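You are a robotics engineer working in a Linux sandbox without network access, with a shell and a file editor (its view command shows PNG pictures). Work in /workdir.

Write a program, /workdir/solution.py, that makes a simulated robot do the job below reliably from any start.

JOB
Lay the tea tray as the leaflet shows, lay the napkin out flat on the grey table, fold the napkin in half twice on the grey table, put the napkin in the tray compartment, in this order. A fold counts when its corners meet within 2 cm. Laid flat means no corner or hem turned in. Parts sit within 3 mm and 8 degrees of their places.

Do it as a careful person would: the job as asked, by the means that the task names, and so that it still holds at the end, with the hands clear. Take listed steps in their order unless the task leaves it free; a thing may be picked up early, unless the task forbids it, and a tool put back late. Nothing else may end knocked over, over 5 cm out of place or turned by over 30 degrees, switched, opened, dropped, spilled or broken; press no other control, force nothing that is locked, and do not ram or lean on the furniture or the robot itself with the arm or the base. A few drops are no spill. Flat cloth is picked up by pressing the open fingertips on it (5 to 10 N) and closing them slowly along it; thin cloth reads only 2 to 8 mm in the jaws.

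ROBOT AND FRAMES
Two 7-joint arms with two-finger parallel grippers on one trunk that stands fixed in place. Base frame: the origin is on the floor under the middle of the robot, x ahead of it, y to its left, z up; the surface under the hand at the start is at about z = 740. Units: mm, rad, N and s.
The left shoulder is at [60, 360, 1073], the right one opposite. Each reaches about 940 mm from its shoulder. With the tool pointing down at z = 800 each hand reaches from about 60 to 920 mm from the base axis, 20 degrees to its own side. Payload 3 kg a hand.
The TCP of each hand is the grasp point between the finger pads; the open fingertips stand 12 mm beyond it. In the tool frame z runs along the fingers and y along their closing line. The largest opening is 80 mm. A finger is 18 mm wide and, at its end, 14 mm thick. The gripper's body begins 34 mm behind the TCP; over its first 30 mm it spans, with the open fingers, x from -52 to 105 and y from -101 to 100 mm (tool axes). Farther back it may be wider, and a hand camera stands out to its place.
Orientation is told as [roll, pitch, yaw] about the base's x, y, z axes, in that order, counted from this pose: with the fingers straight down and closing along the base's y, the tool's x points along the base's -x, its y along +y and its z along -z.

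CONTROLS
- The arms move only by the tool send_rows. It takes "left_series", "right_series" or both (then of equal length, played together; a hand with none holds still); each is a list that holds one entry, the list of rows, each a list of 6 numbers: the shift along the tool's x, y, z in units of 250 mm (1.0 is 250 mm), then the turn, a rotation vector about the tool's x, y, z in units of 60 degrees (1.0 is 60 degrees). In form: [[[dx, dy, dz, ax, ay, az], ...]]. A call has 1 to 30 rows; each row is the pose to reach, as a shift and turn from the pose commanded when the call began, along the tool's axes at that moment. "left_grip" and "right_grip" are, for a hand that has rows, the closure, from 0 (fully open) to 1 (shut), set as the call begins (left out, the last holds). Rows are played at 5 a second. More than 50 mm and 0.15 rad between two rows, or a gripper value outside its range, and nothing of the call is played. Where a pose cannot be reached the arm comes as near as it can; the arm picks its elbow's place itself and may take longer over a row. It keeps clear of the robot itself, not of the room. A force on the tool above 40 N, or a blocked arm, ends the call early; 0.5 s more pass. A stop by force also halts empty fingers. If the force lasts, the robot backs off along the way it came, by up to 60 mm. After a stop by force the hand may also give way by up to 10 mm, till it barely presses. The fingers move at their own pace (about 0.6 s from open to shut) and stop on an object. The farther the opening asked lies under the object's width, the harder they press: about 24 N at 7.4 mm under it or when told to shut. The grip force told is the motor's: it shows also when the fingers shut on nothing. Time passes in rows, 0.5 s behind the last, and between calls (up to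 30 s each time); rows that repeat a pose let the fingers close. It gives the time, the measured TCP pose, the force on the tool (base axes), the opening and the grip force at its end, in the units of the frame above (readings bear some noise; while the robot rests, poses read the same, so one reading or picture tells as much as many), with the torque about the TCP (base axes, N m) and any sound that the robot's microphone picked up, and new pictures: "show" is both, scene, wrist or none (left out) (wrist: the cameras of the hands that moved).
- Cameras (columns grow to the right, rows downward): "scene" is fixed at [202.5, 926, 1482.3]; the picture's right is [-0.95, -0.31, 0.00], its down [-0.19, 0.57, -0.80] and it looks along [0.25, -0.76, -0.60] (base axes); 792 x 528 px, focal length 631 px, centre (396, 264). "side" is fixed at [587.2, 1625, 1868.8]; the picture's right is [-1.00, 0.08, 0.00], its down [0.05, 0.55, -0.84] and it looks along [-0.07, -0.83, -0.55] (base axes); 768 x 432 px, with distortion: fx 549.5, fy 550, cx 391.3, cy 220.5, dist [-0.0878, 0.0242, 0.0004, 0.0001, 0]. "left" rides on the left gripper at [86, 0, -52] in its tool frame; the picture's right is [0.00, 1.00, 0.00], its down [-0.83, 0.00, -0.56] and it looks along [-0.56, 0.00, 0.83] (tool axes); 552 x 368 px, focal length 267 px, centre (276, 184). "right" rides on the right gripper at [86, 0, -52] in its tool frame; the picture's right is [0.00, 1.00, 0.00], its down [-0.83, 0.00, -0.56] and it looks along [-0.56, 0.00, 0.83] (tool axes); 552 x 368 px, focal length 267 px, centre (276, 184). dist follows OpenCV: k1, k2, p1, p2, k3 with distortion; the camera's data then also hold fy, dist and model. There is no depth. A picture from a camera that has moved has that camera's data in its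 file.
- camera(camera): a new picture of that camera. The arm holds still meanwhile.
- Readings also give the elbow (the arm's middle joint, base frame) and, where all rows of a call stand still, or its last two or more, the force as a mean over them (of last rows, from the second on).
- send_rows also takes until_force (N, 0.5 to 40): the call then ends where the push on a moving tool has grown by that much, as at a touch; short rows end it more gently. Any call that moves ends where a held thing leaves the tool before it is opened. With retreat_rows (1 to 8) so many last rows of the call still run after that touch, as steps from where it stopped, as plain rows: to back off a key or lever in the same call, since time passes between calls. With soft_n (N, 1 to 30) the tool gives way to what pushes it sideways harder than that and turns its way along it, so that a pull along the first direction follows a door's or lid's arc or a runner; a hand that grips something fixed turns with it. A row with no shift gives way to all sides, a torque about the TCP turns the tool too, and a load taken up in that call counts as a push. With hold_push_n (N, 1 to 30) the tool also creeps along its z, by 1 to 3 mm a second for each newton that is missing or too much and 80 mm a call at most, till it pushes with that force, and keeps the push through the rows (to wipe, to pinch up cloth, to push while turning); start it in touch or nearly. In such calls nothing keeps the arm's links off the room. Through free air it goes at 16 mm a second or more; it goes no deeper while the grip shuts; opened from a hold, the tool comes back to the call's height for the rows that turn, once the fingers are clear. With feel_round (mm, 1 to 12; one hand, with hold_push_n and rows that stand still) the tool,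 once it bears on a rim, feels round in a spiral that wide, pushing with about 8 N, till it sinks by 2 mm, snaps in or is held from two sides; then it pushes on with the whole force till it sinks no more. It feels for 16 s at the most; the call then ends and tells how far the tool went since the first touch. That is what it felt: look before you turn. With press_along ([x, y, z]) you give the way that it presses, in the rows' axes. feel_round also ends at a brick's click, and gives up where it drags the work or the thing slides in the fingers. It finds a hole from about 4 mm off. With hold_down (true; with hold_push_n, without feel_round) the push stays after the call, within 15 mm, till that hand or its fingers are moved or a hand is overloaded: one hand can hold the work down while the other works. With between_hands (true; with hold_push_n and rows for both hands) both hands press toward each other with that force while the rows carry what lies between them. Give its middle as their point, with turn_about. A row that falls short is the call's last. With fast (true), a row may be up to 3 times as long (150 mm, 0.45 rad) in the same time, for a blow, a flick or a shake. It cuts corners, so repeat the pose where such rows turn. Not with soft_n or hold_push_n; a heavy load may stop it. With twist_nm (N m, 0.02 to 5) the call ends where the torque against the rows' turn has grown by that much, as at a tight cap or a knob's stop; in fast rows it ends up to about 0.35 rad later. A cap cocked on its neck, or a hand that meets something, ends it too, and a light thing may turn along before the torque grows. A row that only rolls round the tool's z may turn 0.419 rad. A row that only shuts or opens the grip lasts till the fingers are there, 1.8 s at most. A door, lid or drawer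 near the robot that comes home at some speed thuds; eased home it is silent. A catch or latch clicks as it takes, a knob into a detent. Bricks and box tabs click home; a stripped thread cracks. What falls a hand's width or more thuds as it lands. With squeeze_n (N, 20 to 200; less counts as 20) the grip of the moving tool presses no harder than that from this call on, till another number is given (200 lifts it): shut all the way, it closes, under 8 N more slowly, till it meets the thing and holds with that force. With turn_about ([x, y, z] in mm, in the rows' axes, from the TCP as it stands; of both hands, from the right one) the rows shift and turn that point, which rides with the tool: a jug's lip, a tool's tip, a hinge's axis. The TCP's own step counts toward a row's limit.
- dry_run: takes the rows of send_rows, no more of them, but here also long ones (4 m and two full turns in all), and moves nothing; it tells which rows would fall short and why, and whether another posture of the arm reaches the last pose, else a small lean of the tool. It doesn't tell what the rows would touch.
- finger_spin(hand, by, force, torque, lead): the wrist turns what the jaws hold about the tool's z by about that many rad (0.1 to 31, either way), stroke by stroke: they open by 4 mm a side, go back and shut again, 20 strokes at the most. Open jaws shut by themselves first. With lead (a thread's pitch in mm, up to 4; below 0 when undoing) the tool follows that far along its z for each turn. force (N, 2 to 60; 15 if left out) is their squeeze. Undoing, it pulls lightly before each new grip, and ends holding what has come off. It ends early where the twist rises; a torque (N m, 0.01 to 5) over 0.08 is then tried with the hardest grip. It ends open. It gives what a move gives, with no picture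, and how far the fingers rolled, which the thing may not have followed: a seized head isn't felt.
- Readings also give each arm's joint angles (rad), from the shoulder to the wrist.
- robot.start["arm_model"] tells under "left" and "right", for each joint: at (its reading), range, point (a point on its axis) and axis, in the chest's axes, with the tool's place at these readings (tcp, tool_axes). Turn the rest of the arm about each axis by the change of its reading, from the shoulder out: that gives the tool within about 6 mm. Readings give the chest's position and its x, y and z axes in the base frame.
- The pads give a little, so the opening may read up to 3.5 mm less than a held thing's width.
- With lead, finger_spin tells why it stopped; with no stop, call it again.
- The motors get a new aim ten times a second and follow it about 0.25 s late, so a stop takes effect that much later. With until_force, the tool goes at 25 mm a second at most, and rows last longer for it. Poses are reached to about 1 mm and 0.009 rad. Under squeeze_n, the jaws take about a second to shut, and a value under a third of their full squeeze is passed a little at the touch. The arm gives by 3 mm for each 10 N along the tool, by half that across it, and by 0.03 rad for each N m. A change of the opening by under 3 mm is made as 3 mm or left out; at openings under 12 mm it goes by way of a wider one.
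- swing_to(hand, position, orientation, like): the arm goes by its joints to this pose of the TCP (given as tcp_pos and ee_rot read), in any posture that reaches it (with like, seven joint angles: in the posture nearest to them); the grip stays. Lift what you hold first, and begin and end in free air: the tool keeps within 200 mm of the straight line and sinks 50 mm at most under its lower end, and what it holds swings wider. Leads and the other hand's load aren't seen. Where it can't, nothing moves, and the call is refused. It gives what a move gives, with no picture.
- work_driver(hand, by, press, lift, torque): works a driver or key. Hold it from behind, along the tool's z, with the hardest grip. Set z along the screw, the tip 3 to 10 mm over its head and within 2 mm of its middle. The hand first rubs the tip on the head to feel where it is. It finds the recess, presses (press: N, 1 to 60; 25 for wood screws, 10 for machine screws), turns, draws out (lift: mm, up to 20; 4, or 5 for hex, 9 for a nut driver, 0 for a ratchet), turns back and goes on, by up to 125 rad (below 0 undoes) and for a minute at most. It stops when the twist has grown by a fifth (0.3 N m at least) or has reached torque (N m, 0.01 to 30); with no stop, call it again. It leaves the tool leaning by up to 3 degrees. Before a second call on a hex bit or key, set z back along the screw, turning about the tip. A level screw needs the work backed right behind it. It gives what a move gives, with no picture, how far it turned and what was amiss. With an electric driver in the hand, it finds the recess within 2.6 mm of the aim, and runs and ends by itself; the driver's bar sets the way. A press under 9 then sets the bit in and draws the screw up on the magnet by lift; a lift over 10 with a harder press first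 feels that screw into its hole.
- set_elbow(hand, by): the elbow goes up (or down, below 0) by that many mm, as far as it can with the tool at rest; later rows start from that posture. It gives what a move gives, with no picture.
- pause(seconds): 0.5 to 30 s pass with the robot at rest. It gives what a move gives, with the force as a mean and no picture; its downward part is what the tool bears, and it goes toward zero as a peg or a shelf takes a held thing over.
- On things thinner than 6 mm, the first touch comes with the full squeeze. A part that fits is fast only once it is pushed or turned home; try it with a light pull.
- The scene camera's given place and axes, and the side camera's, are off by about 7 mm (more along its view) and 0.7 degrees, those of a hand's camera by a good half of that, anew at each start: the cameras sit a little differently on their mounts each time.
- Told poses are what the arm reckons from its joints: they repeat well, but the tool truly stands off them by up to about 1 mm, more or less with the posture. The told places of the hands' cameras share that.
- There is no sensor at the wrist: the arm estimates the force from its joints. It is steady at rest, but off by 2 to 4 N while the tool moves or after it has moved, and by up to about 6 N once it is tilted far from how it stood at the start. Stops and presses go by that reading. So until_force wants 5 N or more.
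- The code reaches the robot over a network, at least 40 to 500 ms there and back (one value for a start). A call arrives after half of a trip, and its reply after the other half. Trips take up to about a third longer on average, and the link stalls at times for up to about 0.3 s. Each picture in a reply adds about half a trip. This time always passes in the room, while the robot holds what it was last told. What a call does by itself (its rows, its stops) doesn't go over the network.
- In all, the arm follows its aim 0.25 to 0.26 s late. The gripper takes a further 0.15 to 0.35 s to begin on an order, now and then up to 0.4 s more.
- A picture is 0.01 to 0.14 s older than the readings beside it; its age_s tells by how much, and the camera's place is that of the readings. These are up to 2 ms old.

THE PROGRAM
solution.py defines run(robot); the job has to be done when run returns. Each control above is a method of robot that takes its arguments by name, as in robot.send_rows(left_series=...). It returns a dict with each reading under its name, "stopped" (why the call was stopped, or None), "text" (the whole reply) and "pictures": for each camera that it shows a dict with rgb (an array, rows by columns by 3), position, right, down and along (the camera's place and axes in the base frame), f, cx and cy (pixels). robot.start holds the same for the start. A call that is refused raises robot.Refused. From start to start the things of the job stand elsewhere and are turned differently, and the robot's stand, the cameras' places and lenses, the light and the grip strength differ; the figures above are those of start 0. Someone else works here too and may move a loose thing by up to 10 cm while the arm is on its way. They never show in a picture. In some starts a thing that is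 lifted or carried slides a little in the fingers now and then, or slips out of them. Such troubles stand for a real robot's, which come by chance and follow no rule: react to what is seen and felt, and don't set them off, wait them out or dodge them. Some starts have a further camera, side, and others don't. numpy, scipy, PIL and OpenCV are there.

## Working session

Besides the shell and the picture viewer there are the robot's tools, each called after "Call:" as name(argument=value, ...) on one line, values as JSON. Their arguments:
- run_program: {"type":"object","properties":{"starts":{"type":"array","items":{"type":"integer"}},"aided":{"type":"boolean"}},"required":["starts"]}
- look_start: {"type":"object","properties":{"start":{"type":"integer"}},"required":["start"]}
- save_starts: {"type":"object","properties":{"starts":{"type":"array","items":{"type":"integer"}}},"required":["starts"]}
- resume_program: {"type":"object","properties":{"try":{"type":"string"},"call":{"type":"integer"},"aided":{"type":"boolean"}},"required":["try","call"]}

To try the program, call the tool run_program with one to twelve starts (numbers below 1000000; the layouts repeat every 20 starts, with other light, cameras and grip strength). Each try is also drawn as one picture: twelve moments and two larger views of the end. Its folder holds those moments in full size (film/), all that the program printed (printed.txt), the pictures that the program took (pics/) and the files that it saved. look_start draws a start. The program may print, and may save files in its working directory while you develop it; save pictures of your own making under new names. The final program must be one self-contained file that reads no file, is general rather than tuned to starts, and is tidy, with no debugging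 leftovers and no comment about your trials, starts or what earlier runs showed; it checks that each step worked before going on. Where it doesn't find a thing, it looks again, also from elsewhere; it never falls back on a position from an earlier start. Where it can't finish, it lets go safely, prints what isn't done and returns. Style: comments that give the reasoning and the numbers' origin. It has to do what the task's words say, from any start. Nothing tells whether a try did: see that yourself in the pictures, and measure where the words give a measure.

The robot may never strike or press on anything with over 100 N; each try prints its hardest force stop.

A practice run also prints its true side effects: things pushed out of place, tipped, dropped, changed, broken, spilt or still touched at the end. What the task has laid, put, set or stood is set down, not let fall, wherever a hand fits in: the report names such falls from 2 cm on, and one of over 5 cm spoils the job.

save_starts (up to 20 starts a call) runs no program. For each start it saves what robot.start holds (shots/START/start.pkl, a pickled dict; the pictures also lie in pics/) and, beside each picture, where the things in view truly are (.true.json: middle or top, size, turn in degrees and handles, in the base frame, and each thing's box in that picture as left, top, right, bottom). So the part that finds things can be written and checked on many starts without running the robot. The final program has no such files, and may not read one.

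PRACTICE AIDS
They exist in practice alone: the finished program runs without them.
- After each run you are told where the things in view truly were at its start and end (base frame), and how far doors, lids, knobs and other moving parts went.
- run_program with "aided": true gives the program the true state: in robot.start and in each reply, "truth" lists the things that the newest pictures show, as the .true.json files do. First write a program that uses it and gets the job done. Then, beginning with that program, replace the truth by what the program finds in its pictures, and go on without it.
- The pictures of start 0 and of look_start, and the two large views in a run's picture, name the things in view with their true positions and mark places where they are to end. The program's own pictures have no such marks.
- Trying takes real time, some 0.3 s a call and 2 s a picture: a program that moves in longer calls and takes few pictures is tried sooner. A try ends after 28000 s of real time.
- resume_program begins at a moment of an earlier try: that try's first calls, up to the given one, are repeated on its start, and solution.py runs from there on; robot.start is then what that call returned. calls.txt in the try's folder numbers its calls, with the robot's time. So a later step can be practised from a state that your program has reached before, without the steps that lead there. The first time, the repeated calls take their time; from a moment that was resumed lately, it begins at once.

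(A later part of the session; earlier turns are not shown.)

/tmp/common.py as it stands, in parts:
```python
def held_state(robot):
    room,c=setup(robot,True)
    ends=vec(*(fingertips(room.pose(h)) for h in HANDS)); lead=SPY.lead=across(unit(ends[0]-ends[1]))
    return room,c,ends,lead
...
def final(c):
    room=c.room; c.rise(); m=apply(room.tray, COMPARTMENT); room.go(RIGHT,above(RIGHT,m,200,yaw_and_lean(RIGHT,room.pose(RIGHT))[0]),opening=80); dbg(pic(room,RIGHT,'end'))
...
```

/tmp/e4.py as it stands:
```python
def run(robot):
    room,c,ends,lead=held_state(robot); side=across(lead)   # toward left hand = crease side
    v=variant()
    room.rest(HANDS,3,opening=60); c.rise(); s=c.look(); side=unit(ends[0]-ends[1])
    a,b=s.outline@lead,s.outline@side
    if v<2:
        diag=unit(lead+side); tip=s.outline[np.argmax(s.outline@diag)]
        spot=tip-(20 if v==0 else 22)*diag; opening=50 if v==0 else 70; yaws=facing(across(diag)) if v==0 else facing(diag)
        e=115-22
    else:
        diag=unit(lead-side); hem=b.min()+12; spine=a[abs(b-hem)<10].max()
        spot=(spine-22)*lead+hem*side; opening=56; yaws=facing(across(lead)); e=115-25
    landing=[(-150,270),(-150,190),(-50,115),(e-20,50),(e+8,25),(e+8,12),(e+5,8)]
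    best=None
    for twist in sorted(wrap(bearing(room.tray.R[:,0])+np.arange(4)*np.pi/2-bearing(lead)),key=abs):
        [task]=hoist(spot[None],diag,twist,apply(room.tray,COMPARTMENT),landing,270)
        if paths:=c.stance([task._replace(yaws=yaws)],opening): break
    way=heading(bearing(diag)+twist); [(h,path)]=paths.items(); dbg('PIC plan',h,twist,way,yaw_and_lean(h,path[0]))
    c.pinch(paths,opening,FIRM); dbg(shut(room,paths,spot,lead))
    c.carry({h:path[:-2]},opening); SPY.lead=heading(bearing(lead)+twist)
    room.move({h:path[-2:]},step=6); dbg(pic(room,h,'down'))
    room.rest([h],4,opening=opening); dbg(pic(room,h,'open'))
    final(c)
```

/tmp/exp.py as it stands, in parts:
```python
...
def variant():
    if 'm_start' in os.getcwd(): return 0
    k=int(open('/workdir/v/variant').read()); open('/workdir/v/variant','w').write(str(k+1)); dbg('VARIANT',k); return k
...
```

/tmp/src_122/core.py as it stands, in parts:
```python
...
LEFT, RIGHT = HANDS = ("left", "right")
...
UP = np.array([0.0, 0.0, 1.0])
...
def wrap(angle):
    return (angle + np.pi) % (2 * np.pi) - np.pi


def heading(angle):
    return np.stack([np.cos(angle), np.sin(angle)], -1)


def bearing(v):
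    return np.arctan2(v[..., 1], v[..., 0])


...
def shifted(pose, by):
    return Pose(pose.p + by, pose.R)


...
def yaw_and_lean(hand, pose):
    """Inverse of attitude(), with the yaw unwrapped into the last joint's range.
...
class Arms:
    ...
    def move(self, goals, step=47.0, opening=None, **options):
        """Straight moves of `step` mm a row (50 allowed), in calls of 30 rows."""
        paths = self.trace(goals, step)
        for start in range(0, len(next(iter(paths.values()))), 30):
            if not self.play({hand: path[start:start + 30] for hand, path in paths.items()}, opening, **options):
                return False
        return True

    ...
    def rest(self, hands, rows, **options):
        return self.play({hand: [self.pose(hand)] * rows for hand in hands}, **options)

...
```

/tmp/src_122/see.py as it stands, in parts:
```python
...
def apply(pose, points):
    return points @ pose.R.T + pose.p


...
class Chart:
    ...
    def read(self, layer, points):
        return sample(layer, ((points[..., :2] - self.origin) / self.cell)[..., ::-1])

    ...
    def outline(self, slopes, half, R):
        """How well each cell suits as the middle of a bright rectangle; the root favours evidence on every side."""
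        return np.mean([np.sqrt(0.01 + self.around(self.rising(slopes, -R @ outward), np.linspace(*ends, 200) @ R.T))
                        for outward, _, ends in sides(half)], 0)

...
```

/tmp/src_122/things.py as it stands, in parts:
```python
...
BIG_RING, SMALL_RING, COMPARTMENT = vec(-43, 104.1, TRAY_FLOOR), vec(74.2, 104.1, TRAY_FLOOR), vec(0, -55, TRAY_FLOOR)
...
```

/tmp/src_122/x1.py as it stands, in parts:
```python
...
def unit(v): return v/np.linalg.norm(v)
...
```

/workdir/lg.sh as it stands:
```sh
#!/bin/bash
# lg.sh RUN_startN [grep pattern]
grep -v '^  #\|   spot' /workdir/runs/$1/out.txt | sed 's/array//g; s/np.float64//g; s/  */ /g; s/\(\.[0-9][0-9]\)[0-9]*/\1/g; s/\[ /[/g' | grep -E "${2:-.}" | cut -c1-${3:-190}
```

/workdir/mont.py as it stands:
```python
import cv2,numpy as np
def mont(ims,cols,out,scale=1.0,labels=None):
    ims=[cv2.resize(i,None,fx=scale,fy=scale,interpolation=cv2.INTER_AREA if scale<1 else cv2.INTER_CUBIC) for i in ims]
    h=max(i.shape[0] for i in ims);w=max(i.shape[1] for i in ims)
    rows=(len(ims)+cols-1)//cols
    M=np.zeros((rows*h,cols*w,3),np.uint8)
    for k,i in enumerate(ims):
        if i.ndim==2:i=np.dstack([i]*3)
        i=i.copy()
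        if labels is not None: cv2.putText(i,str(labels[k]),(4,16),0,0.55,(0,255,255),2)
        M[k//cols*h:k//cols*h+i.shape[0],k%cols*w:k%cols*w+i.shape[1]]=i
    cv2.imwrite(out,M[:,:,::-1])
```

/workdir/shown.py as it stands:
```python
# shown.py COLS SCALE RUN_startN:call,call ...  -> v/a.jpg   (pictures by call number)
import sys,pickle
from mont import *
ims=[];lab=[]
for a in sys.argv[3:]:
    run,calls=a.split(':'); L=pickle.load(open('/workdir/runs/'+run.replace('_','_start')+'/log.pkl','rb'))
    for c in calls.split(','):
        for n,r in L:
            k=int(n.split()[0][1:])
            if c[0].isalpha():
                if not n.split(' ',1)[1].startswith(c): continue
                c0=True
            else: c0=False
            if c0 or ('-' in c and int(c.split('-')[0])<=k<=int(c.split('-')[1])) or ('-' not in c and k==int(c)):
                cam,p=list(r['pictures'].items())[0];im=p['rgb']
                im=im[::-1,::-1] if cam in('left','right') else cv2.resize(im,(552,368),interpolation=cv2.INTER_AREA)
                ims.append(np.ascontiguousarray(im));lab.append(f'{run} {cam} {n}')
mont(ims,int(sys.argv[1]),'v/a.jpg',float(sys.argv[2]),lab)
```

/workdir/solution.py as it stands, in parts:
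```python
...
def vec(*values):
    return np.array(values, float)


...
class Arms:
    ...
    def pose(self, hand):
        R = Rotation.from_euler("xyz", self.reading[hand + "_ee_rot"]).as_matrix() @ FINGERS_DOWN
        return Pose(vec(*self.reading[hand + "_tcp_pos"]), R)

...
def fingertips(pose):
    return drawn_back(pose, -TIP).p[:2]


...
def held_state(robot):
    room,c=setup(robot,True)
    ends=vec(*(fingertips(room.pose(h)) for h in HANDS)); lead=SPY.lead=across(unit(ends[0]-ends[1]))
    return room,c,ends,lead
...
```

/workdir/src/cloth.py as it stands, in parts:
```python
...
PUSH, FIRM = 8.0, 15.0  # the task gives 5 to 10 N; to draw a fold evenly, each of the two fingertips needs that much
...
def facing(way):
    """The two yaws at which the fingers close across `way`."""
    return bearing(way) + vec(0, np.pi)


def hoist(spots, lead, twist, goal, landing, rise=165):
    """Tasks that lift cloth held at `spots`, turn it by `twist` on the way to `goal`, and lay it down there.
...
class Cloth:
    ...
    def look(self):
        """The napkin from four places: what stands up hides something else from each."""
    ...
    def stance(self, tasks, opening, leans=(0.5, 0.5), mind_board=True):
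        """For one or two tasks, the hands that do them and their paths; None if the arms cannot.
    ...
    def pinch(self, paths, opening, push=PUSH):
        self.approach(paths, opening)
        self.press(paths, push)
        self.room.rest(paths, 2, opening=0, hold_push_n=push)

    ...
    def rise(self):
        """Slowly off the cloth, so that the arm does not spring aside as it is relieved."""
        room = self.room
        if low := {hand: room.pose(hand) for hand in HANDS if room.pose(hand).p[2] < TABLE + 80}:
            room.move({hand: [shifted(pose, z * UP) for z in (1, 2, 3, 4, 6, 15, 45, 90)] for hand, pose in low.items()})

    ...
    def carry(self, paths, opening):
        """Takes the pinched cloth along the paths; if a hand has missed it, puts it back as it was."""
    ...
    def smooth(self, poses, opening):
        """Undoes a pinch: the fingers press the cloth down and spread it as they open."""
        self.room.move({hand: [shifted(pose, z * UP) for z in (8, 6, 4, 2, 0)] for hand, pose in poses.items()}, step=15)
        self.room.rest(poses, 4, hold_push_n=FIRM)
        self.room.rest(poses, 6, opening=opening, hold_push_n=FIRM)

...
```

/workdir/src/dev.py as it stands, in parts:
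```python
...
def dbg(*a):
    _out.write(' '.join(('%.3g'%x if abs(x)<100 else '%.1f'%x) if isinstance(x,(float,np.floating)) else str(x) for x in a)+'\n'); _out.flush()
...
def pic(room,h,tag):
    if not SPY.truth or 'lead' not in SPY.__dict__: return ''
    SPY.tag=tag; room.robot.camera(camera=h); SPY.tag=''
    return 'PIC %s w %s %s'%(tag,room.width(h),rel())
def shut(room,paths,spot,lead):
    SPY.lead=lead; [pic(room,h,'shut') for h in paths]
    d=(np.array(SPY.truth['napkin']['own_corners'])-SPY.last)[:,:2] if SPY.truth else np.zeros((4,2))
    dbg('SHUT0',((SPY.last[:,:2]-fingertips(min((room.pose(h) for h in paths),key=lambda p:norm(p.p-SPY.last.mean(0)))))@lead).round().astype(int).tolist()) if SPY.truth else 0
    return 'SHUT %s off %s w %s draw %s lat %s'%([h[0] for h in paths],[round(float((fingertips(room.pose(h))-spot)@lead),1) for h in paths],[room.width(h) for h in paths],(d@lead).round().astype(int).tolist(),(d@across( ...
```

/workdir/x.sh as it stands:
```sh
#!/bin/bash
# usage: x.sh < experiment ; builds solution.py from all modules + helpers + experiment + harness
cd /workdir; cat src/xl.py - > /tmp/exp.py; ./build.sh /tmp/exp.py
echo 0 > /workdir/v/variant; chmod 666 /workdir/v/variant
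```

```bash
cd /workdir; python3 - <<'E'
s=open('/tmp/e4.py').read()
s=s.replace("(e-20,50),(e+8,25),(e+8,12),(e+5,8)]","(e-25,55),(e,32),(e-4,14),(e-8,8)]").replace("yaws=yaws)],opening): break","yaws=yaws)],20): break").replace("room.rest([h],4,opening=opening)","room.rest([h],4,opening=24)")
s=s.replace("    v=variant()\n","    v=variant(); dbg(pic(room,RIGHT,'start'))\n")
open('/tmp/e4.py','w').write(s)
E
cat /tmp/common.py /tmp/e4.py | ./x.sh; cat mock.py | head -40; cat src/room.py
```

```text
2156 solution.py
# mock.py RUN_N : smoke test of solution.py with an ideal fake robot that replays the logged pictures
import sys,os,pickle,numpy as np,time
from scipy.spatial.transform import Rotation as Ro
run,n=sys.argv[1].split('_'); L=pickle.load(open(f'/workdir/runs/{run}_start{n}/log.pkl','rb'))
skip=int(sys.argv[2]) if len(sys.argv)>2 else 0
L=[l for l in L if int(l[0].split()[0][1:])>=skip]
os.makedirs('/tmp/m_start'+n,exist_ok=True); os.chdir('/tmp/m_start'+n)
D=np.diag([-1.,1,-1])
class R:
    class Refused(Exception): pass
    def __init__(s):
        s.st=dict(L[0][1]['state']); s.st={k:v for k,v in s.st.items() if 'reach' not in k}; s.st['stopped']=None; s.start=dict(s.st,truth=L[0][1]['truth']); s.i={}; s.n=0
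    def out(s):
        s.n+=1
        if s.n>1500: raise SystemExit('too many calls')
        return dict(s.st,text='')
    def camera(s,camera):
        P=[r for _,r in L if camera in r['pictures']] or [L[0][1]]; k=s.i[camera]=s.i.get(camera,-1)+1; r=P[min(k,len(P)-1)]
        return dict(pictures={camera:list(r['pictures'].values())[0]},truth=r['truth'],stopped=None)
    def swing_to(s,hand,position,orientation,like=None):
        s.st[hand+'_tcp_pos']=position; s.st[hand+'_ee_rot']=orientation; return s.out()
    def pause(s,seconds): return s.out()
    def send_rows(s,**k):
        for h in('left','right'):
            if h+'_series' in k:
                rows=np.array(k[h+'_series'][0]); assert 1<=len(rows)<=30,len(rows)
                assert np.linalg.norm(np.diff(np.vstack([np.zeros(6),rows])[:,:3],axis=0),axis=1).max()*250<=50*(3 if k.get('fast') else 1)
                M=Ro.from_euler('xyz',s.st[h+'_ee_rot']).as_matrix()@D
                s.st[h+'_tcp_pos']=(s.st[h+'_tcp_pos']+M@rows[-1,:3]*250).tolist()
                s.st[h+'_ee_rot']=Ro.from_matrix(M@Ro.from_rotvec(rows[-1,3:]*np.pi/3).as_matrix()@D).as_euler('xyz').tolist()
                if h+'_grip' in k: s.st[h+'_width']=max(80*(1-k[h+'_grip']),2)
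                s.st[h+'_force']=[0,0,k.get('hold_push_n',0)]
        return s.out()
g={}; exec(compile(open('/workdir/solution.py').read(),'/workdir/solution.py','exec'),g); t=time.time(); r=R(); g['run'](r)
o=open('out.txt').read() if os.path.exists('out.txt') else ''; print('calls',r.n,'time %.0f'%(time.time()-t),o[o.index('Traceback'):][-900:] if 'Traceback' in o else 'ok')


# ---------------------------------------------------------------- the room


def eye_pose(target, distance, yaw=0.0, tilt=0.0):
    """The tool's pose at which its camera looks at `target`, `tilt` ahead of straight down."""
    R = attitude(yaw, (CAMERA_PITCH - tilt) * heading(yaw))
    return Pose(target - distance * (R @ CAMERA.R)[:, 2] - R @ CAMERA.p, R)


# Between them these two views cover the table's front half. A hand with nothing to do waits here.
LOOKOUT = {LEFT: eye_pose(vec(510, 420, TABLE), 440), RIGHT: eye_pose(vec(510, -290, TABLE), 440)}
HANDS_APART = 230.0  # two half widths of a hand, and some air


def hand_boxes(opening):
    """Fingers, palm, camera and wrist as boxes: least and greatest x, half width in y, and z of the front face."""
    finger = opening / 2
    return vec([-9, 9, finger + 14.5, TIP], [-11, 11, finger + 21, -6], [-11, 11, finger + 27, -14], [-20, 20, 101, -34],
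               [-32, 32, 102, -42], [-52, 0, 18, -43], [0, 115, 20, -46], [-55, 55, 55, -100])


def clearance(pose, opening, points, radii=0.0, enough=50):
    """The least distance from the hand to these points or balls, up to `enough`; below zero they are in its way."""
    near = norm(points - drawn_back(pose, 130).p) - radii < 180 + enough
    x, y, z = local(pose, points[near]).T
    x_low, x_high, half, front = hand_boxes(opening).T[..., None]
    back = np.where(front > -100, -115, -280)
    beyond = np.stack([np.maximum(x_low - x, x - x_high), abs(y) - half, np.maximum(z - front, back - z)], -1)
    distances = norm(np.maximum(beyond, 0)) + np.minimum(beyond.max(-1), 0)
    return np.min(distances - np.broadcast_to(radii, near.shape)[near], initial=enough)


def hand_corners(pose, opening):
    return apply(pose, np.vstack([box((low, high), (-half, half), [z]) for low, high, half, z in hand_boxes(opening)]))


def arm_balls(hand, pose):
    """Centres and radii of balls that fill the arm from the hand up to the elbow. The forearm bulges inward."""
    (wrist, slope), top = wrist_of(hand, pose), drawn_back(pose, WRIST_BACK).p
    inward = SIDE[hand] * np.cross(pose.R[:, 2], unit(top - wrist))
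    upward = np.sin(slope) * UP - np.cos(slope) * unit(at(wrist - SHOULDER[hand], 0))
    balls = [(drawn_back(pose, back).p, 52) for back in (110, 155, 200, 245)]
    balls += [(wrist + up * upward + aside * inward, radius) for up, aside, radius in
              ((0, 0, 56), (0, 75, 52), (70, 85, 42), (140, 80, 40), (210, 40, 58), (290, 0, 62), (393, 0, 100))]
    return map(np.array, zip(*balls))


def arm_gap(poses, opening):
    """The least distance between the two arms, with the hands at these poses."""
    balls = {hand: tuple(arm_balls(hand, poses[hand])) for hand in HANDS}
    (left, left_radii), (right, right_radii) = balls.values()
    gaps = [np.min(norm(left[:, None] - right) - left_radii[:, None] - right_radii)]
    shell = np.vstack([box(np.linspace(low, high, 4), np.linspace(-half, half, 7), (z, z - 40))
                       for low, high, half, z in hand_boxes(opening)])
    for hand in HANDS:
        gaps.append(clearance(poses[OTHER[hand]], opening, apply(poses[hand], shell), enough=100))
        gaps.append(clearance(poses[OTHER[hand]], opening, *balls[hand], enough=100))
    return min(gaps)


def above(hand, point, height, yaw):
    """The pose that points at `point` from `height`, as nearly straight down as the arm's reach allows."""
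    outward = unit((point - SHOULDER[hand])[:2])
    poses = [drawn_back(Pose(point, attitude(yaw, lean * outward)), height) for lean in np.linspace(-0.6, 0.6, 13)]
    return max(poses, key=lambda pose: min(comfort(hand, pose), 0.4) - 0.2 * norm(lean_of(-pose.R[:, 2])))


class Room(Arms):
    """Keeps track of where things are, and moves the hands clear of them."""

    def __init__(self, robot):
        super().__init__(robot)
        self.chart = Chart(vec(550, 0), vec(400, 850), 3.0)  # all that the arms reach
        self.mount, self.parts, self.seated = {}, {}, set()
        self.table = self.leaflet = self.board = self.tray = None
        self.napkin = np.zeros((0, 3))
        self.false_leads = []  # places where the part now wanted seemed to be, but from close by was not

    # ------------------------------------------------------------ looking

    def look(self, hand):
        picture = self.robot.camera(camera=hand)["pictures"][hand]
        if hand not in self.mount:
            self.mount[hand] = rough_mount(picture)
        view = View(picture, self.mount[hand]).hide_fingers(self.width(hand))
        if self.leaflet:  # its pictures of the things must not pass for the things
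            view.hide(self.leaflet_points())
        return view

    def look_round(self, hand, point, height, turns=(-0.8, 0.8)):
        """Pictures of a place from above it; turning the wrist takes the camera round it."""
        yaws = bearing(point - SHOULDER[hand]) - SIDE[hand] * 0.3 + vec(*turns)
        now = yaw_and_lean(hand, self.pose(hand))[0]
        views = []
        for yaw in yaws if abs(yaws[0] - now) < abs(yaws[-1] - now) else yaws[::-1]:
            self.go(hand, above(hand, point, height, yaw), opening=80)
            views.append(self.look(hand))
        return views

    def survey(self):
        """Finds the table and what is on it, and the hand cameras' true mounts."""
        views = []
        for poses in ({hand: eye_pose(vec(690, 50 + 230 * SIDE[hand], TABLE), 490, tilt=0.45) for hand in HANDS}, LOOKOUT):
            self.move({hand: [pose, pose] for hand, pose in poses.items()}, opening=80)
            views += [self.look(hand) for hand in HANDS]
        chart, slopes = self.chart, self.chart.slopes(views, TABLE)
        self.table = chart.best_pose(lambda R: chart.outline(slopes, TABLE_HALF, R), range(-4, 5))
        self.find_tray(views)
        slopes *= self.bare_table(views)[..., None]

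        def leaflet_foot(R):
            # Of all the lines on the leaflet, only its foot has plain table in front of it.
            rise, foot = chart.rising(slopes, R[:, 0]), vec(-LEAFLET_HALF[0], 0, 0)
            return (chart.around(rise, (grid((0, LEAFLET_HALF[1]), 3) + foot) @ R.T)
                    - chart.around(rise, (grid((6, LEAFLET_HALF[1]), 3) + foot - vec(16, 0, 0)) @ R.T))
        self.leaflet = chart.best_pose(leaflet_foot, range(-20, 21))
        self.find_board(views)
        for hand, name, model in ((LEFT, "board", board_edges), (RIGHT, "tray", tray_edges)):
            own = views[HANDS.index(hand)::2] + self.look_round(hand, getattr(self, name).p, 270, (-1.3, 0, 1.3))
            self.mount[hand], pose = fine_mount([view.picture for view in own], self.mount[hand], getattr(self, name), model)
            setattr(self, name, pose)
            self.go(hand, LOOKOUT[hand])
            dbg("MOUNT", hand, self.mount[hand] * [1, 1, 1, 57, 57, 57], off(name, pose))
        dbg("ROOM", off("table", self.table), off("leaflet", self.leaflet))

    def on_table(self, points, margin=15):
        return outside(self.table, TABLE_HALF, points) < -margin

    def bare_table(self, views):
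        """The chart's cells that are on the table and clear of the tray and the napkin."""
        return (self.on_table(self.chart.points) & (outside(self.tray, TRAY_HALF, self.chart.points) > 20)
                & ~grown(self.chart.share(views, "yellow", TABLE) > 0, 3))

    def find_tray(self, views):
        chart = self.chart
        wood = chart.share(views, "wood", TABLE + 16) * self.on_table(chart.points, 10)
        rough = chart.best_pose(lambda R: chart.around(wood, grid(TRAY_HALF, chart.cell) @ R.T), range(0, 180, 3))
        poses = [fit(views, nudged(rough, vec(0, 0, 0, 0, 0, way)), tray_edges, LEVEL, (12, 7, 4, 2)) for way in (0, np.pi)]
        # The outline is the same either way round; the rings tell which it is.
        self.tray = max(poses, key=lambda pose: sum(
            scan([view], pose, lambda *seen: tray_edges(*seen)[-4:], grid((9, 9), 1.5), 2.5)[0] for view in views))
        if chart.read(wood, apply(self.tray, grid(TRAY_HALF, 10))).mean() < 0.35:
            raise Failed("the tea tray is not to be seen")

    def find_board(self, views):
        chart = self.chart
        allowed = self.bare_table(views) & (outside(self.leaflet, LEAFLET_HALF + vec(0, 60), chart.points) > 20)
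        slopes = chart.slopes(views, TABLE + BOARD_TOP) * allowed[..., None]
        rough = chart.best_pose(lambda R: chart.outline(slopes, BOARD_HALF, R), range(-90, 90, 3))
        self.board = fit(views, rough, board_edges, LEVEL, (6, 3))

    def overview(self):
        """Looks from both lookouts, and searches anew for whatever is not where it was."""
        for hand in HANDS:
            self.go(hand, LOOKOUT[hand], opening=80)
        views = [self.look(hand) for hand in HANDS]
        riding = {part: compose(inverse(self.tray), self.parts[part]) for part in self.seated}
        self.tray = fit(views, self.tray, tray_edges, LEVEL, (5, 2))
        dbg("TRAY", agreement(views[1:], self.tray, tray_edges)[0], off("tray", self.tray))
        if agreement(views[1:], self.tray, tray_edges)[0] < 0.45:
            self.find_tray(views)
        self.parts.update({part: compose(self.tray, pose) for part, pose in riding.items()})
        self.find_napkin(views)
        self.find_parts(views)

    def find_napkin(self, views):
        """Points that the napkin may fill: those that every view shows yellow. Crumpled, it is about 60 mm high."""
        on_table = self.on_table(self.chart.points, 0)
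        self.napkin = np.vstack([
            at(self.chart.points[::3, ::3][grown(on_table & (self.chart.share(views, "yellow", z) > 0.9), -2)[::3, ::3]], z)
            for z in TABLE + vec(5, 25, 45, 60)])

    def worth_a_look(self, points):
        return np.all([self.on_table(points)] + [norm(points - place[:2]) > 35 for place in self.false_leads], 0)

    def find_parts(self, views):
        """Confirms the parts that are still in their places, then searches what is left of the pictures for the others."""
        lost = []
        for part in (TEAPOT, CUP, LID, SAUCER, INFUSER):  # the most distinct first
            pose = self.parts.get(part)
            near = [view for view in views if pose and view.shows(apply(pose, part.points)).mean() > 0.6]
            if pose and (part in self.seated or not near or max(
                    likeness([view], fit([view], pose, part.edges, LEVEL, (4, 2)), part) for view in near) > 0.45):
                continue
            lost.append(part)
            self.parts.pop(part, None)
        for view, (part, pose) in itertools.product(views, self.parts.items()):
            part.hide(view, pose)
        for part in lost:
            score, pose = find_part(views, part, self.chart, self.worth_a_look(self.chart.points), self.ground)
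            dbg("FOUND", part.name, score, off(part, pose))
            if score > 0.45:
                self.parts[part] = pose
                for view in views:
                    part.hide(view, pose)

    # ------------------------------------------------------------ what is where

    def seat(self, part):
        """The part's place as the leaflet shows it. The teapot's handle (its x) points to the small ring."""
        support, offset = SEATS[part]
        return compose(self.tray if support is None else self.parts[support], Pose(offset, np.eye(3)))

    def sits(self, part, mm, degrees):
        """Whether the part is within these limits of its seat."""
        error = compose(inverse(self.seat(part)), self.parts[part])
        shift, twist = apply(error, part.middle) - part.middle, abs(bearing(error.R[:, 0])) * (part is TEAPOT)
        return max(norm(shift[:2]), abs(shift[2])) < mm and max(tilt_of(error), twist) < np.radians(degrees)

    def ground(self, points):
        return (TABLE + BOARD_TOP * (outside(self.board, BOARD_HALF, points) < 0)
                + TRAY_FLOOR * (outside(self.tray, TRAY_HALF, points) < 0))

    def leaflet_points(self):
        face = grid(LEAFLET_HALF + vec(0, 15), 16)
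        return apply(self.leaflet, at(face, np.minimum(1.55 * (face[:, 0] + LEAFLET_HALF[0]), LEAFLET_TOP)))  # it leans back 33 degrees

    def obstacles(self, *but):
        """Points of the wall at the table's right end and of all that stands on the table, but for the things named."""
        rims = [np.linspace(*ends, 70) for half in (TRAY_HALF, TRAY_HALF - TRAY_WALL) for _, _, ends in sides(half)]
        rims.append(grid((TRAY_HALF[0], TRAY_WALL / 2), 5) + vec(0, DIVIDER_Y, 0))
        wall = box(np.arange(-345, 345, 25), [-TABLE_HALF[1]], np.arange(0, 700, 25))
        return np.vstack([apply(self.tray, at(np.vstack(rims), TRAY_RIM)), apply(self.table, wall), self.leaflet_points(),
                          *([] if "napkin" in but else [self.napkin]),
                          *(apply(pose, part.points) for part, pose in self.parts.items() if part not in but)])

    # ------------------------------------------------------------ moving

    def route(self, hand, goal, load):
        """Waypoints to `goal`: the straight line, or else the least rise and detour that keep clear and within reach.

        load: points of what the hand holds, in the tool frame.
        """
        start, obstacles, routes = self.pose(hand), self.obstacles(), []
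        nearest = cKDTree(obstacles)

        def room_at(pose):
            room = min(clearance(pose, 80, obstacles), arm_gap({hand: pose, OTHER[hand]: self.pose(OTHER[hand])}, 80) / 2)
            if load is not None:
                room = min(room, nearest.query(apply(pose, load[::5]), distance_upper_bound=50)[0].min())
            return min(room / 15, 1 + 3 * comfort(hand, pose), 1)

        enough = min(room_at(start), room_at(goal)) - 0.1
        for rise, outward in itertools.product((None, 0, 40, 80, 130), (0, 70)):
            level = max(start.p[2], goal.p[2]) + (rise or 0)
            ends = [start, goal] if rise is None else [Pose(at(pose.p, level), pose.R) for pose in (start, goal)]
            middle = between(hand, *ends, [0.5])[0]
            points = [ends[0], shifted(middle, outward * unit(at(middle.p - SHOULDER[hand], 0))), ends[1], goal]
            room = min(room_at(pose) for a, b in zip([start] + points, points)
                       for pose in between(hand, a, b, np.linspace(0, 1, rows_needed(hand, a, b, 25) + 1)[1:]))
            if room >= enough:
                return points
            routes.append((room, points))
        dbg("NO CLEAR ROUTE", enough, [r[0] for r in routes])
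        return best_of(routes)

    def go(self, hand, goal, load=None, opening=None):
        """Through free air to `goal`."""
        def raised(pose):
            return Pose(at(pose.p, max(pose.p[2], TABLE + 150)), pose.R)  # above the lidded teapot

        # Straight lines wind the arm up little by little, till its elbow is at the wall or a joint at its
        # limit. So long ways with an empty hand go by the joints, and end in the plain posture.
        far = load is None and (norm((goal.p - self.pose(hand).p)[:2]) > 120 or norm(goal.p - self.pose(hand).p) > 170)
        for by_joints, outward in ((far, 0), (True, 0), (True, 120)):
            if by_joints:
                # Close under its shoulder the arm can jam at the ends of its wrist joints; outward it comes free.
                start = shifted(raised(self.pose(hand)), outward * unit(at(self.pose(hand).p - SHOULDER[hand], 0)))
                if norm(start.p - self.pose(hand).p) > 5:
                    self.move({hand: start}, opening=opening)
                self.swing(hand, raised(goal))
            if rows_needed(hand, self.pose(hand), goal, 3) == 1 and (opening or 0) < self.width(hand) + 3:
                return
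            if self.move({hand: self.route(hand, goal, load)}, step=47 if load is None else 35, opening=opening):
                return
            if "left the tool" in (self.reading["stopped"] or ""):
                raise Failed("it slipped out of the fingers")
        raise Failed(f"the {hand} hand does not get to its goal")
```

```bash
cd /workdir; for v in 0 1 2; do sed -i "s/if 'm_start' in os.getcwd(): return [0-9]/if 'm_start' in os.getcwd(): return $v/" solution.py; python3 - <<'E'
import re
s=open('/workdir/solution.py').read()
s=s.replace("ends=vec(*(fingertips(room.pose(h)) for h in HANDS));","ends=vec([463.7,142],[463.7,-2]) if 'm_start' in os.getcwd() else vec(*(fingertips(room.pose(h)) for h in HANDS)) ;")
open('/workdir/solution.py','w').write(s)
E
python3 mock.py 131_4 | tail -3; grep "PIC plan" /tmp/m_start4/out.txt; done
```

```text
calls 19 time 3 ok
PIC plan right 0.436 [-0.9  0.3] (np.float64(0.7853981633974485), array([-0., -0.]), np.float64(0.8880339975686269))
calls 19 time 3 ok
PIC plan right 0.436 [-0.9  0.3] (np.float64(2.356194490192345), array([-0., -0.]), np.float64(0.68590677554766))
calls 18 time 3 ok
PIC plan right 0.436 [-0.3 -0.9] (np.float64(1.5707963267948966), array([-0., -0.]), np.float64(0.05508476561101627))
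```

Call:
resume_program(try="129_start4", call=188, aided=true)

```text
start 4: the program ran to its end; ended at 434 s after 35 calls; force stops 0; side effects: none; picture: runs/134_start4/film.png
truly, at the start (base frame, mm): tea tray middle [487.0, -267.0, 752.0], turned -155.0 degrees; clay teapot middle [574.0, 445.0, 779.0], turned -70.0 degrees; tea infuser middle [434.0, 510.0, 773.0], turned -89.0 degrees; teapot lid middle [435.0, 426.0, 763.0], turned -89.0 degrees; cup saucer middle [319.0, 388.0, 756.0], turned 29.0 degrees; tea cup middle [351.0, 514.0, 769.0], turned -89.0 degrees; napkin middle [508.0, 66.0, 761.0], its own corners [[414.0, 42.0, 741.0], [453.0, 141.0, 741.0], [524.0, 125.0, 743.0], [541.0, -47.0, 741.0]], 28% lying open; grey table top [585.0, 58.0, 740.0], turned 90.0 degrees; tray compartment top [464.0, -217.0, 748.0], turned -155.0 degrees; leaflet middle [809.0, 93.0, 873.0], turned -90.0 degrees
truly, at the end (base frame, mm): tea tray middle [487.0, -267.0, 752.0], turned -155.0 degrees; clay teapot middle [574.0, 445.0, 779.0], turned -70.0 degrees; tea infuser middle [434.0, 510.0, 773.0], turned -89.0 degrees; teapot lid middle [435.0, 426.0, 763.0], turned -89.0 degrees; cup saucer middle [319.0, 388.0, 756.0], turned 29.0 degrees; tea cup middle [351.0, 514.0, 769.0], turned -89.0 degrees; napkin middle [446.0, -206.0, 753.0], its own corners [[530.0, -205.0, 749.0], [553.0, -223.0, 749.0], [552.0, -234.0, 751.0], [539.0, -252.0, 750.0]], 26% lying open; grey table top [585.0, 58.0, 740.0], turned 90.0 degrees; tray compartment top [464.0, -217.0, 748.0], turned -155.0 degrees; white parts board middle [449.0, 469.0, 744.0], turned -89.0 degrees
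```

Call:
resume_program(try="129_start4", call=188, aided=true)

```text
start 4: the program ran to its end; ended at 432 s after 35 calls; force stops 0; side effects: none; picture: runs/135_start4/film.png
truly, at the start (base frame, mm): tea tray middle [487.0, -267.0, 752.0], turned -155.0 degrees; clay teapot middle [574.0, 445.0, 779.0], turned -70.0 degrees; tea infuser middle [434.0, 510.0, 773.0], turned -89.0 degrees; teapot lid middle [435.0, 426.0, 763.0], turned -89.0 degrees; cup saucer middle [319.0, 388.0, 756.0], turned 29.0 degrees; tea cup middle [351.0, 514.0, 769.0], turned -89.0 degrees; napkin middle [508.0, 66.0, 761.0], its own corners [[414.0, 42.0, 741.0], [453.0, 141.0, 741.0], [524.0, 125.0, 743.0], [541.0, -47.0, 741.0]], 28% lying open; grey table top [585.0, 58.0, 740.0], turned 90.0 degrees; tray compartment top [464.0, -217.0, 748.0], turned -155.0 degrees; leaflet middle [809.0, 93.0, 873.0], turned -90.0 degrees
truly, at the end (base frame, mm): tea tray middle [487.0, -267.0, 752.0], turned -155.0 degrees; clay teapot middle [574.0, 445.0, 779.0], turned -70.0 degrees; tea infuser middle [434.0, 510.0, 773.0], turned -89.0 degrees; teapot lid middle [435.0, 426.0, 763.0], turned -89.0 degrees; cup saucer middle [319.0, 388.0, 756.0], turned 29.0 degrees; tea cup middle [351.0, 514.0, 769.0], turned -89.0 degrees; napkin middle [446.0, -218.0, 761.0], its own corners [[536.0, -275.0, 749.0], [531.0, -278.0, 749.0], [535.0, -281.0, 750.0], [525.0, -277.0, 749.0]], 20% lying open; grey table top [585.0, 58.0, 740.0], turned 90.0 degrees; tray compartment top [464.0, -217.0, 748.0], turned -155.0 degrees; white parts board middle [449.0, 469.0, 744.0], turned -89.0 degrees
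```

Call:
resume_program(try="129_start4", call=188, aided=true)

```text
start 4: the program ran to its end; ended at 426 s after 33 calls; force stops 0; side effects: none; picture: runs/136_start4/film.png
truly, at the start (base frame, mm): tea tray middle [487.0, -267.0, 752.0], turned -155.0 degrees; clay teapot middle [574.0, 445.0, 779.0], turned -70.0 degrees; tea infuser middle [434.0, 510.0, 773.0], turned -89.0 degrees; teapot lid middle [435.0, 426.0, 763.0], turned -89.0 degrees; cup saucer middle [319.0, 388.0, 756.0], turned 29.0 degrees; tea cup middle [351.0, 514.0, 769.0], turned -89.0 degrees; napkin middle [508.0, 66.0, 761.0], its own corners [[414.0, 42.0, 741.0], [453.0, 141.0, 741.0], [524.0, 125.0, 743.0], [541.0, -47.0, 741.0]], 28% lying open; grey table top [585.0, 58.0, 740.0], turned 90.0 degrees; tray compartment top [464.0, -217.0, 748.0], turned -155.0 degrees; leaflet middle [809.0, 93.0, 873.0], turned -90.0 degrees
truly, at the end (base frame, mm): tea tray middle [487.0, -267.0, 752.0], turned -155.0 degrees; clay teapot middle [574.0, 445.0, 779.0], turned -70.0 degrees; tea infuser middle [434.0, 510.0, 773.0], turned -89.0 degrees; teapot lid middle [435.0, 426.0, 763.0], turned -89.0 degrees; cup saucer middle [319.0, 388.0, 756.0], turned 29.0 degrees; tea cup middle [351.0, 514.0, 769.0], turned -89.0 degrees; napkin middle [444.0, -214.0, 752.0], its own corners [[551.0, -233.0, 749.0], [551.0, -237.0, 750.0], [551.0, -259.0, 753.0], [539.0, -242.0, 749.0]], 27% lying open; grey table top [585.0, 58.0, 740.0], turned 90.0 degrees; tray compartment top [464.0, -217.0, 748.0], turned -155.0 degrees; white parts board middle [449.0, 469.0, 744.0], turned -89.0 degrees
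```

```bash
cd /workdir; for r in 134 135 136; do ./lg.sh ${r}_start4 "PIC|REL|SHUT |Error|FAIL" 200; echo; done
```

```text
PIC start w 2.5 REL back [6, 2, 3, -11] side [-4, -4, 5, 4] max 20 top 776 open 0.23
REL back [7, 2, 3, -12] side [-4, -4, 4, 4] max 21 top 760 open 0.26
PIC plan right 0.44 [-0.9 0.3] ((0.77), ([-0., -0.]), (0.89))
SHUT ['r'] off [-2.4] w [4.7] draw [15, 15, 17, 15] lat [-14, -15, -15, -15]
PIC lift w 2.5 REL back [8, 3, 1, -11] side [-3, -5, 1, 6] max 21 top 784 open 0.24
PIC hang w 2.5 HANG [208, 192, 194, 210]
PIC down w 2.5 REL back [-2, 11, 6, -14] side [-25, -2, 7, 20] max 47 top 779 open 0.24
PIC open w 23.4 REL back [-3, 11, 6, -14] side [-27, -1, 8, 20] max 48 top 778 open 0.24
PIC end w 79.6 REL back [-2, 11, 5, -14] side [-27, -1, 9, 19] max 48 top 778 open 0.26

PIC start w 2.5 REL back [6, 2, 3, -11] side [-4, -4, 5, 4] max 20 top 776 open 0.23
REL back [7, 2, 3, -12] side [-4, -4, 4, 4] max 21 top 760 open 0.26
PIC plan right 0.44 [-0.9 0.3] ((2.34), ([-0., -0.]), (0.68))
SHUT ['r'] off [-1.3] w [3.2] draw [9, 9, 14, 9] lat [-6, -6, -6, -6]
PIC lift w 2.9 REL back [9, 3, 0, -11] side [-4, -4, 4, 4] max 22 top 793 open 0.21
PIC hang w 2.9 HANG [165, 159, 161, 168]
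PIC down w 2.9 REL back [5, -1, 0, -4] side [-1, 0, 5, -4] max 10 top 791 open 0.17
PIC open w 24.1 REL back [5, -1, 1, -5] side [0, 0, 5, -4] max 11 top 795 open 0.18
PIC end w 79.6 REL back [5, -1, 2, -6] side [-1, 0, 4, -4] max 11 top 792 open 0.2

PIC start w 2.5 REL back [6, 2, 3, -11] side [-4, -4, 5, 4] max 20 top 776 open 0.23
REL back [7, 2, 3, -12] side [-4, -4, 4, 4] max 21 top 760 open 0.26
PIC plan right 0.44 [-0.3 -0.9] ((1.56), ([-0., -0.]), (0.04))
SHUT ['r'] off [-1.7] w [4.3] draw [18, 18, 24, 18] lat [8, 7, 10, 6]
PIC lift w 4.3 REL back [9, 3, -3, -10] side [-6, -5, 8, 3] max 21 top 783 open 0.24
PIC hang w 4.3 HANG [152, 145, 135, 137]
PIC down w 4.3 REL back [8, 5, -5, -8] side [-7, -4, 17, -5] max 27 top 777 open 0.25
PIC open w 24.5 REL back [7, 6, -5, -8] side [-7, -5, 16, -4] max 26 top 775 open 0.26
PIC end w 79.9 REL back [7, 5, -4, -8] side [-8, -4, 16, -4] max 26 top 770 open 0.27
```

```bash
cd /workdir; python3 shown.py 3 0.7 135_4:shut,hang,end 136_4:shut,hang,end 2>&1 | tail -2
```

```text
(no output)
```

View /workdir/v/a.jpg

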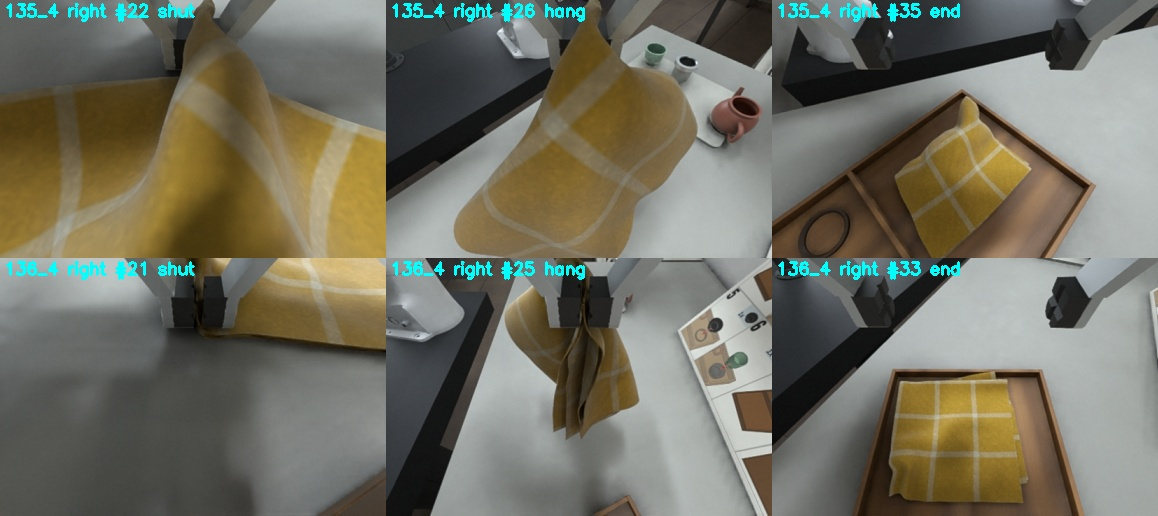

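```bash
cd /workdir
cat > /tmp/e5.py <<'E'
def run(robot):
    room,c,ends,lead=held_state(robot)
    v=variant()
    room.rest(HANDS,3,opening=60); c.rise(); s=c.look(); side=unit(ends[0]-ends[1])
    diag=unit(lead+side); tip=s.outline[np.argmax(s.outline@diag)]
    bite,opening=((22,70),(17,52),(40,60))[v]
    spot=tip-bite*diag; e=112-bite
    landing=[(-150,250),(-90,170),(-30,110),(e-25,55),(e,32),(e-4,14),(e-10,8)]
    for twist in sorted(wrap(bearing(room.tray.R[:,0])+np.arange(4)*np.pi/2-bearing(lead)),key=abs):
        [task]=hoist(spot[None],diag,twist,apply(room.tray,COMPARTMENT),landing,250)
        if paths:=c.stance([task._replace(yaws=facing(diag))],40): break
    way=heading(bearing(diag)+twist); [(h,path)]=paths.items(); dbg('PIC plan',h,twist,way,yaw_and_lean(h,path[0]))
    c.pinch(paths,opening,FIRM); dbg(shut(room,paths,spot,lead))
    c.carry({h:path[:-4]},opening); SPY.lead=heading(bearing(lead)+twist); dbg(pic(room,h,'land'))
    room.move({h:path[-4:-2]},step=20); dbg(pic(room,h,'low'))
    room.move({h:path[-2:]},step=6); dbg(pic(room,h,'down'))
    c.smooth({h:shifted(path[-1],-8*UP)},opening); dbg(pic(room,h,'open'))
    final(c)
E
cat /tmp/common.py /tmp/e5.py | ./x.sh
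```

```text
2151 solution.py
```

Call:
resume_program(try="129_start4", call=188, aided=true)

```text
start 4: the program ran to its end; ended at 443 s after 39 calls; force stops 1, the hardest at 40 N; side effects: none; picture: runs/137_start4/film.png
truly, at the start (base frame, mm): tea tray middle [487.0, -267.0, 752.0], turned -155.0 degrees; clay teapot middle [574.0, 445.0, 779.0], turned -70.0 degrees; tea infuser middle [434.0, 510.0, 773.0], turned -89.0 degrees; teapot lid middle [435.0, 426.0, 763.0], turned -89.0 degrees; cup saucer middle [319.0, 388.0, 756.0], turned 29.0 degrees; tea cup middle [351.0, 514.0, 769.0], turned -89.0 degrees; napkin middle [508.0, 66.0, 761.0], its own corners [[414.0, 42.0, 741.0], [453.0, 141.0, 741.0], [524.0, 125.0, 743.0], [541.0, -47.0, 741.0]], 28% lying open; grey table top [585.0, 58.0, 740.0], turned 90.0 degrees; tray compartment top [464.0, -217.0, 748.0], turned -155.0 degrees; leaflet middle [809.0, 93.0, 873.0], turned -90.0 degrees
truly, at the end (base frame, mm): tea tray middle [487.0, -267.0, 752.0], turned -155.0 degrees; clay teapot middle [574.0, 445.0, 779.0], turned -70.0 degrees; tea infuser middle [434.0, 510.0, 773.0], turned -89.0 degrees; teapot lid middle [435.0, 426.0, 763.0], turned -89.0 degrees; cup saucer middle [319.0, 388.0, 756.0], turned 29.0 degrees; tea cup middle [351.0, 514.0, 769.0], turned -89.0 degrees; napkin middle [463.0, -217.0, 754.0], its own corners [[575.0, -233.0, 749.0], [568.0, -237.0, 750.0], [568.0, -241.0, 753.0], [557.0, -265.0, 749.0]], 25% lying open; grey table top [585.0, 58.0, 740.0], turned 90.0 degrees; tray compartment top [464.0, -217.0, 748.0], turned -155.0 degrees; white parts board middle [449.0, 469.0, 744.0], turned -89.0 degrees
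```

Call:
resume_program(try="129_start4", call=188, aided=true)

```text
start 4: the program ran to its end; ended at 439 s after 38 calls; force stops 0; side effects: none; picture: runs/138_start4/film.png
truly, at the start (base frame, mm): tea tray middle [487.0, -267.0, 752.0], turned -155.0 degrees; clay teapot middle [574.0, 445.0, 779.0], turned -70.0 degrees; tea infuser middle [434.0, 510.0, 773.0], turned -89.0 degrees; teapot lid middle [435.0, 426.0, 763.0], turned -89.0 degrees; cup saucer middle [319.0, 388.0, 756.0], turned 29.0 degrees; tea cup middle [351.0, 514.0, 769.0], turned -89.0 degrees; napkin middle [508.0, 66.0, 761.0], its own corners [[414.0, 42.0, 741.0], [453.0, 141.0, 741.0], [524.0, 125.0, 743.0], [541.0, -47.0, 741.0]], 28% lying open; grey table top [585.0, 58.0, 740.0], turned 90.0 degrees; tray compartment top [464.0, -217.0, 748.0], turned -155.0 degrees; leaflet middle [809.0, 93.0, 873.0], turned -90.0 degrees
truly, at the end (base frame, mm): tea tray middle [487.0, -267.0, 752.0], turned -155.0 degrees; clay teapot middle [574.0, 445.0, 779.0], turned -70.0 degrees; tea infuser middle [434.0, 510.0, 773.0], turned -89.0 degrees; teapot lid middle [435.0, 426.0, 763.0], turned -89.0 degrees; cup saucer middle [319.0, 388.0, 756.0], turned 29.0 degrees; tea cup middle [351.0, 514.0, 769.0], turned -89.0 degrees; napkin middle [459.0, -220.0, 754.0], its own corners [[572.0, -235.0, 749.0], [565.0, -236.0, 752.0], [565.0, -251.0, 752.0], [558.0, -250.0, 749.0]], 24% lying open; grey table top [585.0, 58.0, 740.0], turned 90.0 degrees; tray compartment top [464.0, -217.0, 748.0], turned -155.0 degrees; white parts board middle [449.0, 469.0, 744.0], turned -89.0 degrees
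```

Call:
resume_program(try="129_start4", call=188, aided=true)

```text
start 4: the program ran to its end; ended at 438 s after 38 calls; force stops 0; side effects: none; picture: runs/139_start4/film.png
truly, at the start (base frame, mm): tea tray middle [487.0, -267.0, 752.0], turned -155.0 degrees; clay teapot middle [574.0, 445.0, 779.0], turned -70.0 degrees; tea infuser middle [434.0, 510.0, 773.0], turned -89.0 degrees; teapot lid middle [435.0, 426.0, 763.0], turned -89.0 degrees; cup saucer middle [319.0, 388.0, 756.0], turned 29.0 degrees; tea cup middle [351.0, 514.0, 769.0], turned -89.0 degrees; napkin middle [508.0, 66.0, 761.0], its own corners [[414.0, 42.0, 741.0], [453.0, 141.0, 741.0], [524.0, 125.0, 743.0], [541.0, -47.0, 741.0]], 28% lying open; grey table top [585.0, 58.0, 740.0], turned 90.0 degrees; tray compartment top [464.0, -217.0, 748.0], turned -155.0 degrees; leaflet middle [809.0, 93.0, 873.0], turned -90.0 degrees
truly, at the end (base frame, mm): tea tray middle [487.0, -267.0, 752.0], turned -155.0 degrees; clay teapot middle [574.0, 445.0, 779.0], turned -70.0 degrees; tea infuser middle [434.0, 510.0, 773.0], turned -89.0 degrees; teapot lid middle [435.0, 426.0, 763.0], turned -89.0 degrees; cup saucer middle [319.0, 388.0, 756.0], turned 29.0 degrees; tea cup middle [351.0, 514.0, 769.0], turned -89.0 degrees; napkin middle [454.0, -208.0, 759.0], its own corners [[516.0, -300.0, 750.0], [536.0, -262.0, 749.0], [543.0, -266.0, 750.0], [532.0, -237.0, 748.0]], 20% lying open; grey table top [585.0, 58.0, 740.0], turned 90.0 degrees; tray compartment top [464.0, -217.0, 748.0], turned -155.0 degrees; white parts board middle [449.0, 469.0, 744.0], turned -89.0 degrees
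```

```bash
cd /workdir; for r in 137 138 139; do ./lg.sh ${r}_start4 "PIC|SHUT |Error|FAIL" 200; echo; done; python3 shown.py 5 0.55 137_4:shut,hang,land,low,end 138_4:shut,hang,land,low,end 139_4:shut,hang,land,low,end
```

```text
PIC plan right 0.44 [-0.9 0.3] ((2.34), ([-0., -0.]), (0.67))
SHUT ['r'] off [-1.7] w [2.5] draw [8, 7, 9, 9] lat [-3, -4, -5, -4]
PIC lift w 2.5 REL back [7, 3, 2, -12] side [-3, -4, 3, 4] max 21 top 794 open 0.21
PIC hang w 2.5 HANG [183, 175, 170, 197]
PIC land w 2.5 HANG [120, 119, 117, 137]
PIC low w 2.5 REL back [13, 4, 1, -18] side [-7, -6, -2, 15] max 38 top 810 open 0.22
PIC down w 2.5 REL back [13, 4, 2, -19] side [-6, -6, -2, 14] max 37 top 790 open 0.22
PIC open w 70.6 REL back [12, 4, 2, -18] side [-7, -6, -2, 15] max 37 top 777 open 0.25
PIC end w 79.9 REL back [12, 4, 2, -18] side [-7, -6, -2, 15] max 37 top 778 open 0.25

PIC plan right 0.44 [-0.9 0.3] ((2.34), ([-0., -0.]), (0.67))
SHUT ['r'] off [-1.4] w [5.0] draw [4, 5, 10, 4] lat [-9, -10, -10, -8]
PIC lift w 2.9 REL back [8, 3, 0, -11] side [-4, -5, 3, 5] max 21 top 782 open 0.22
PIC hang w 2.9 HANG [190, 179, 179, 197]
PIC land w 2.9 HANG [136, 133, 132, 136]
PIC low w 2.9 REL back [10, 4, -3, -11] side [-3, -7, 7, 3] max 21 top 800 open 0.21
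PIC down w 2.9 REL back [10, 4, -3, -10] side [-3, -6, 6, 3] max 21 top 780 open 0.22
PIC open w 51.5 REL back [10, 3, -3, -9] side [-4, -6, 7, 3] max 21 top 775 open 0.24
PIC end w 79.6 REL back [10, 3, -3, -9] side [-4, -6, 7, 3] max 21 top 775 open 0.24

PIC plan right 0.44 [-0.9 0.3] ((2.34), ([-0., -0.]), (0.70))
SHUT ['r'] off [-0.7] w [4.0] draw [3, 3, 6, 4] lat [-2, -8, -8, -3]
PIC lift w 2.5 REL back [7, 3, 1, -12] side [0, -7, 1, 7] max 21 top 783 open 0.23
PIC hang w 2.5 HANG [175, 152, 149, 199]
PIC land w 2.5 HANG [128, 113, 115, 129]
PIC low w 2.5 REL back [-21, 5, 7, 9] side [26, -4, 3, -25] max 60 top 801 open 0.18
PIC down w 2.5 REL back [-24, 5, 9, 10] side [26, -4, 3, -25] max 62 top 789 open 0.18
PIC open w 59.8 REL back [-28, 5, 10, 12] side [24, -2, 3, -25] max 63 top 781 open 0.19
PIC end w 79.9 REL back [-29, 6, 10, 13] side [24, -2, 5, -26] max 65 top 783 open 0.2
```

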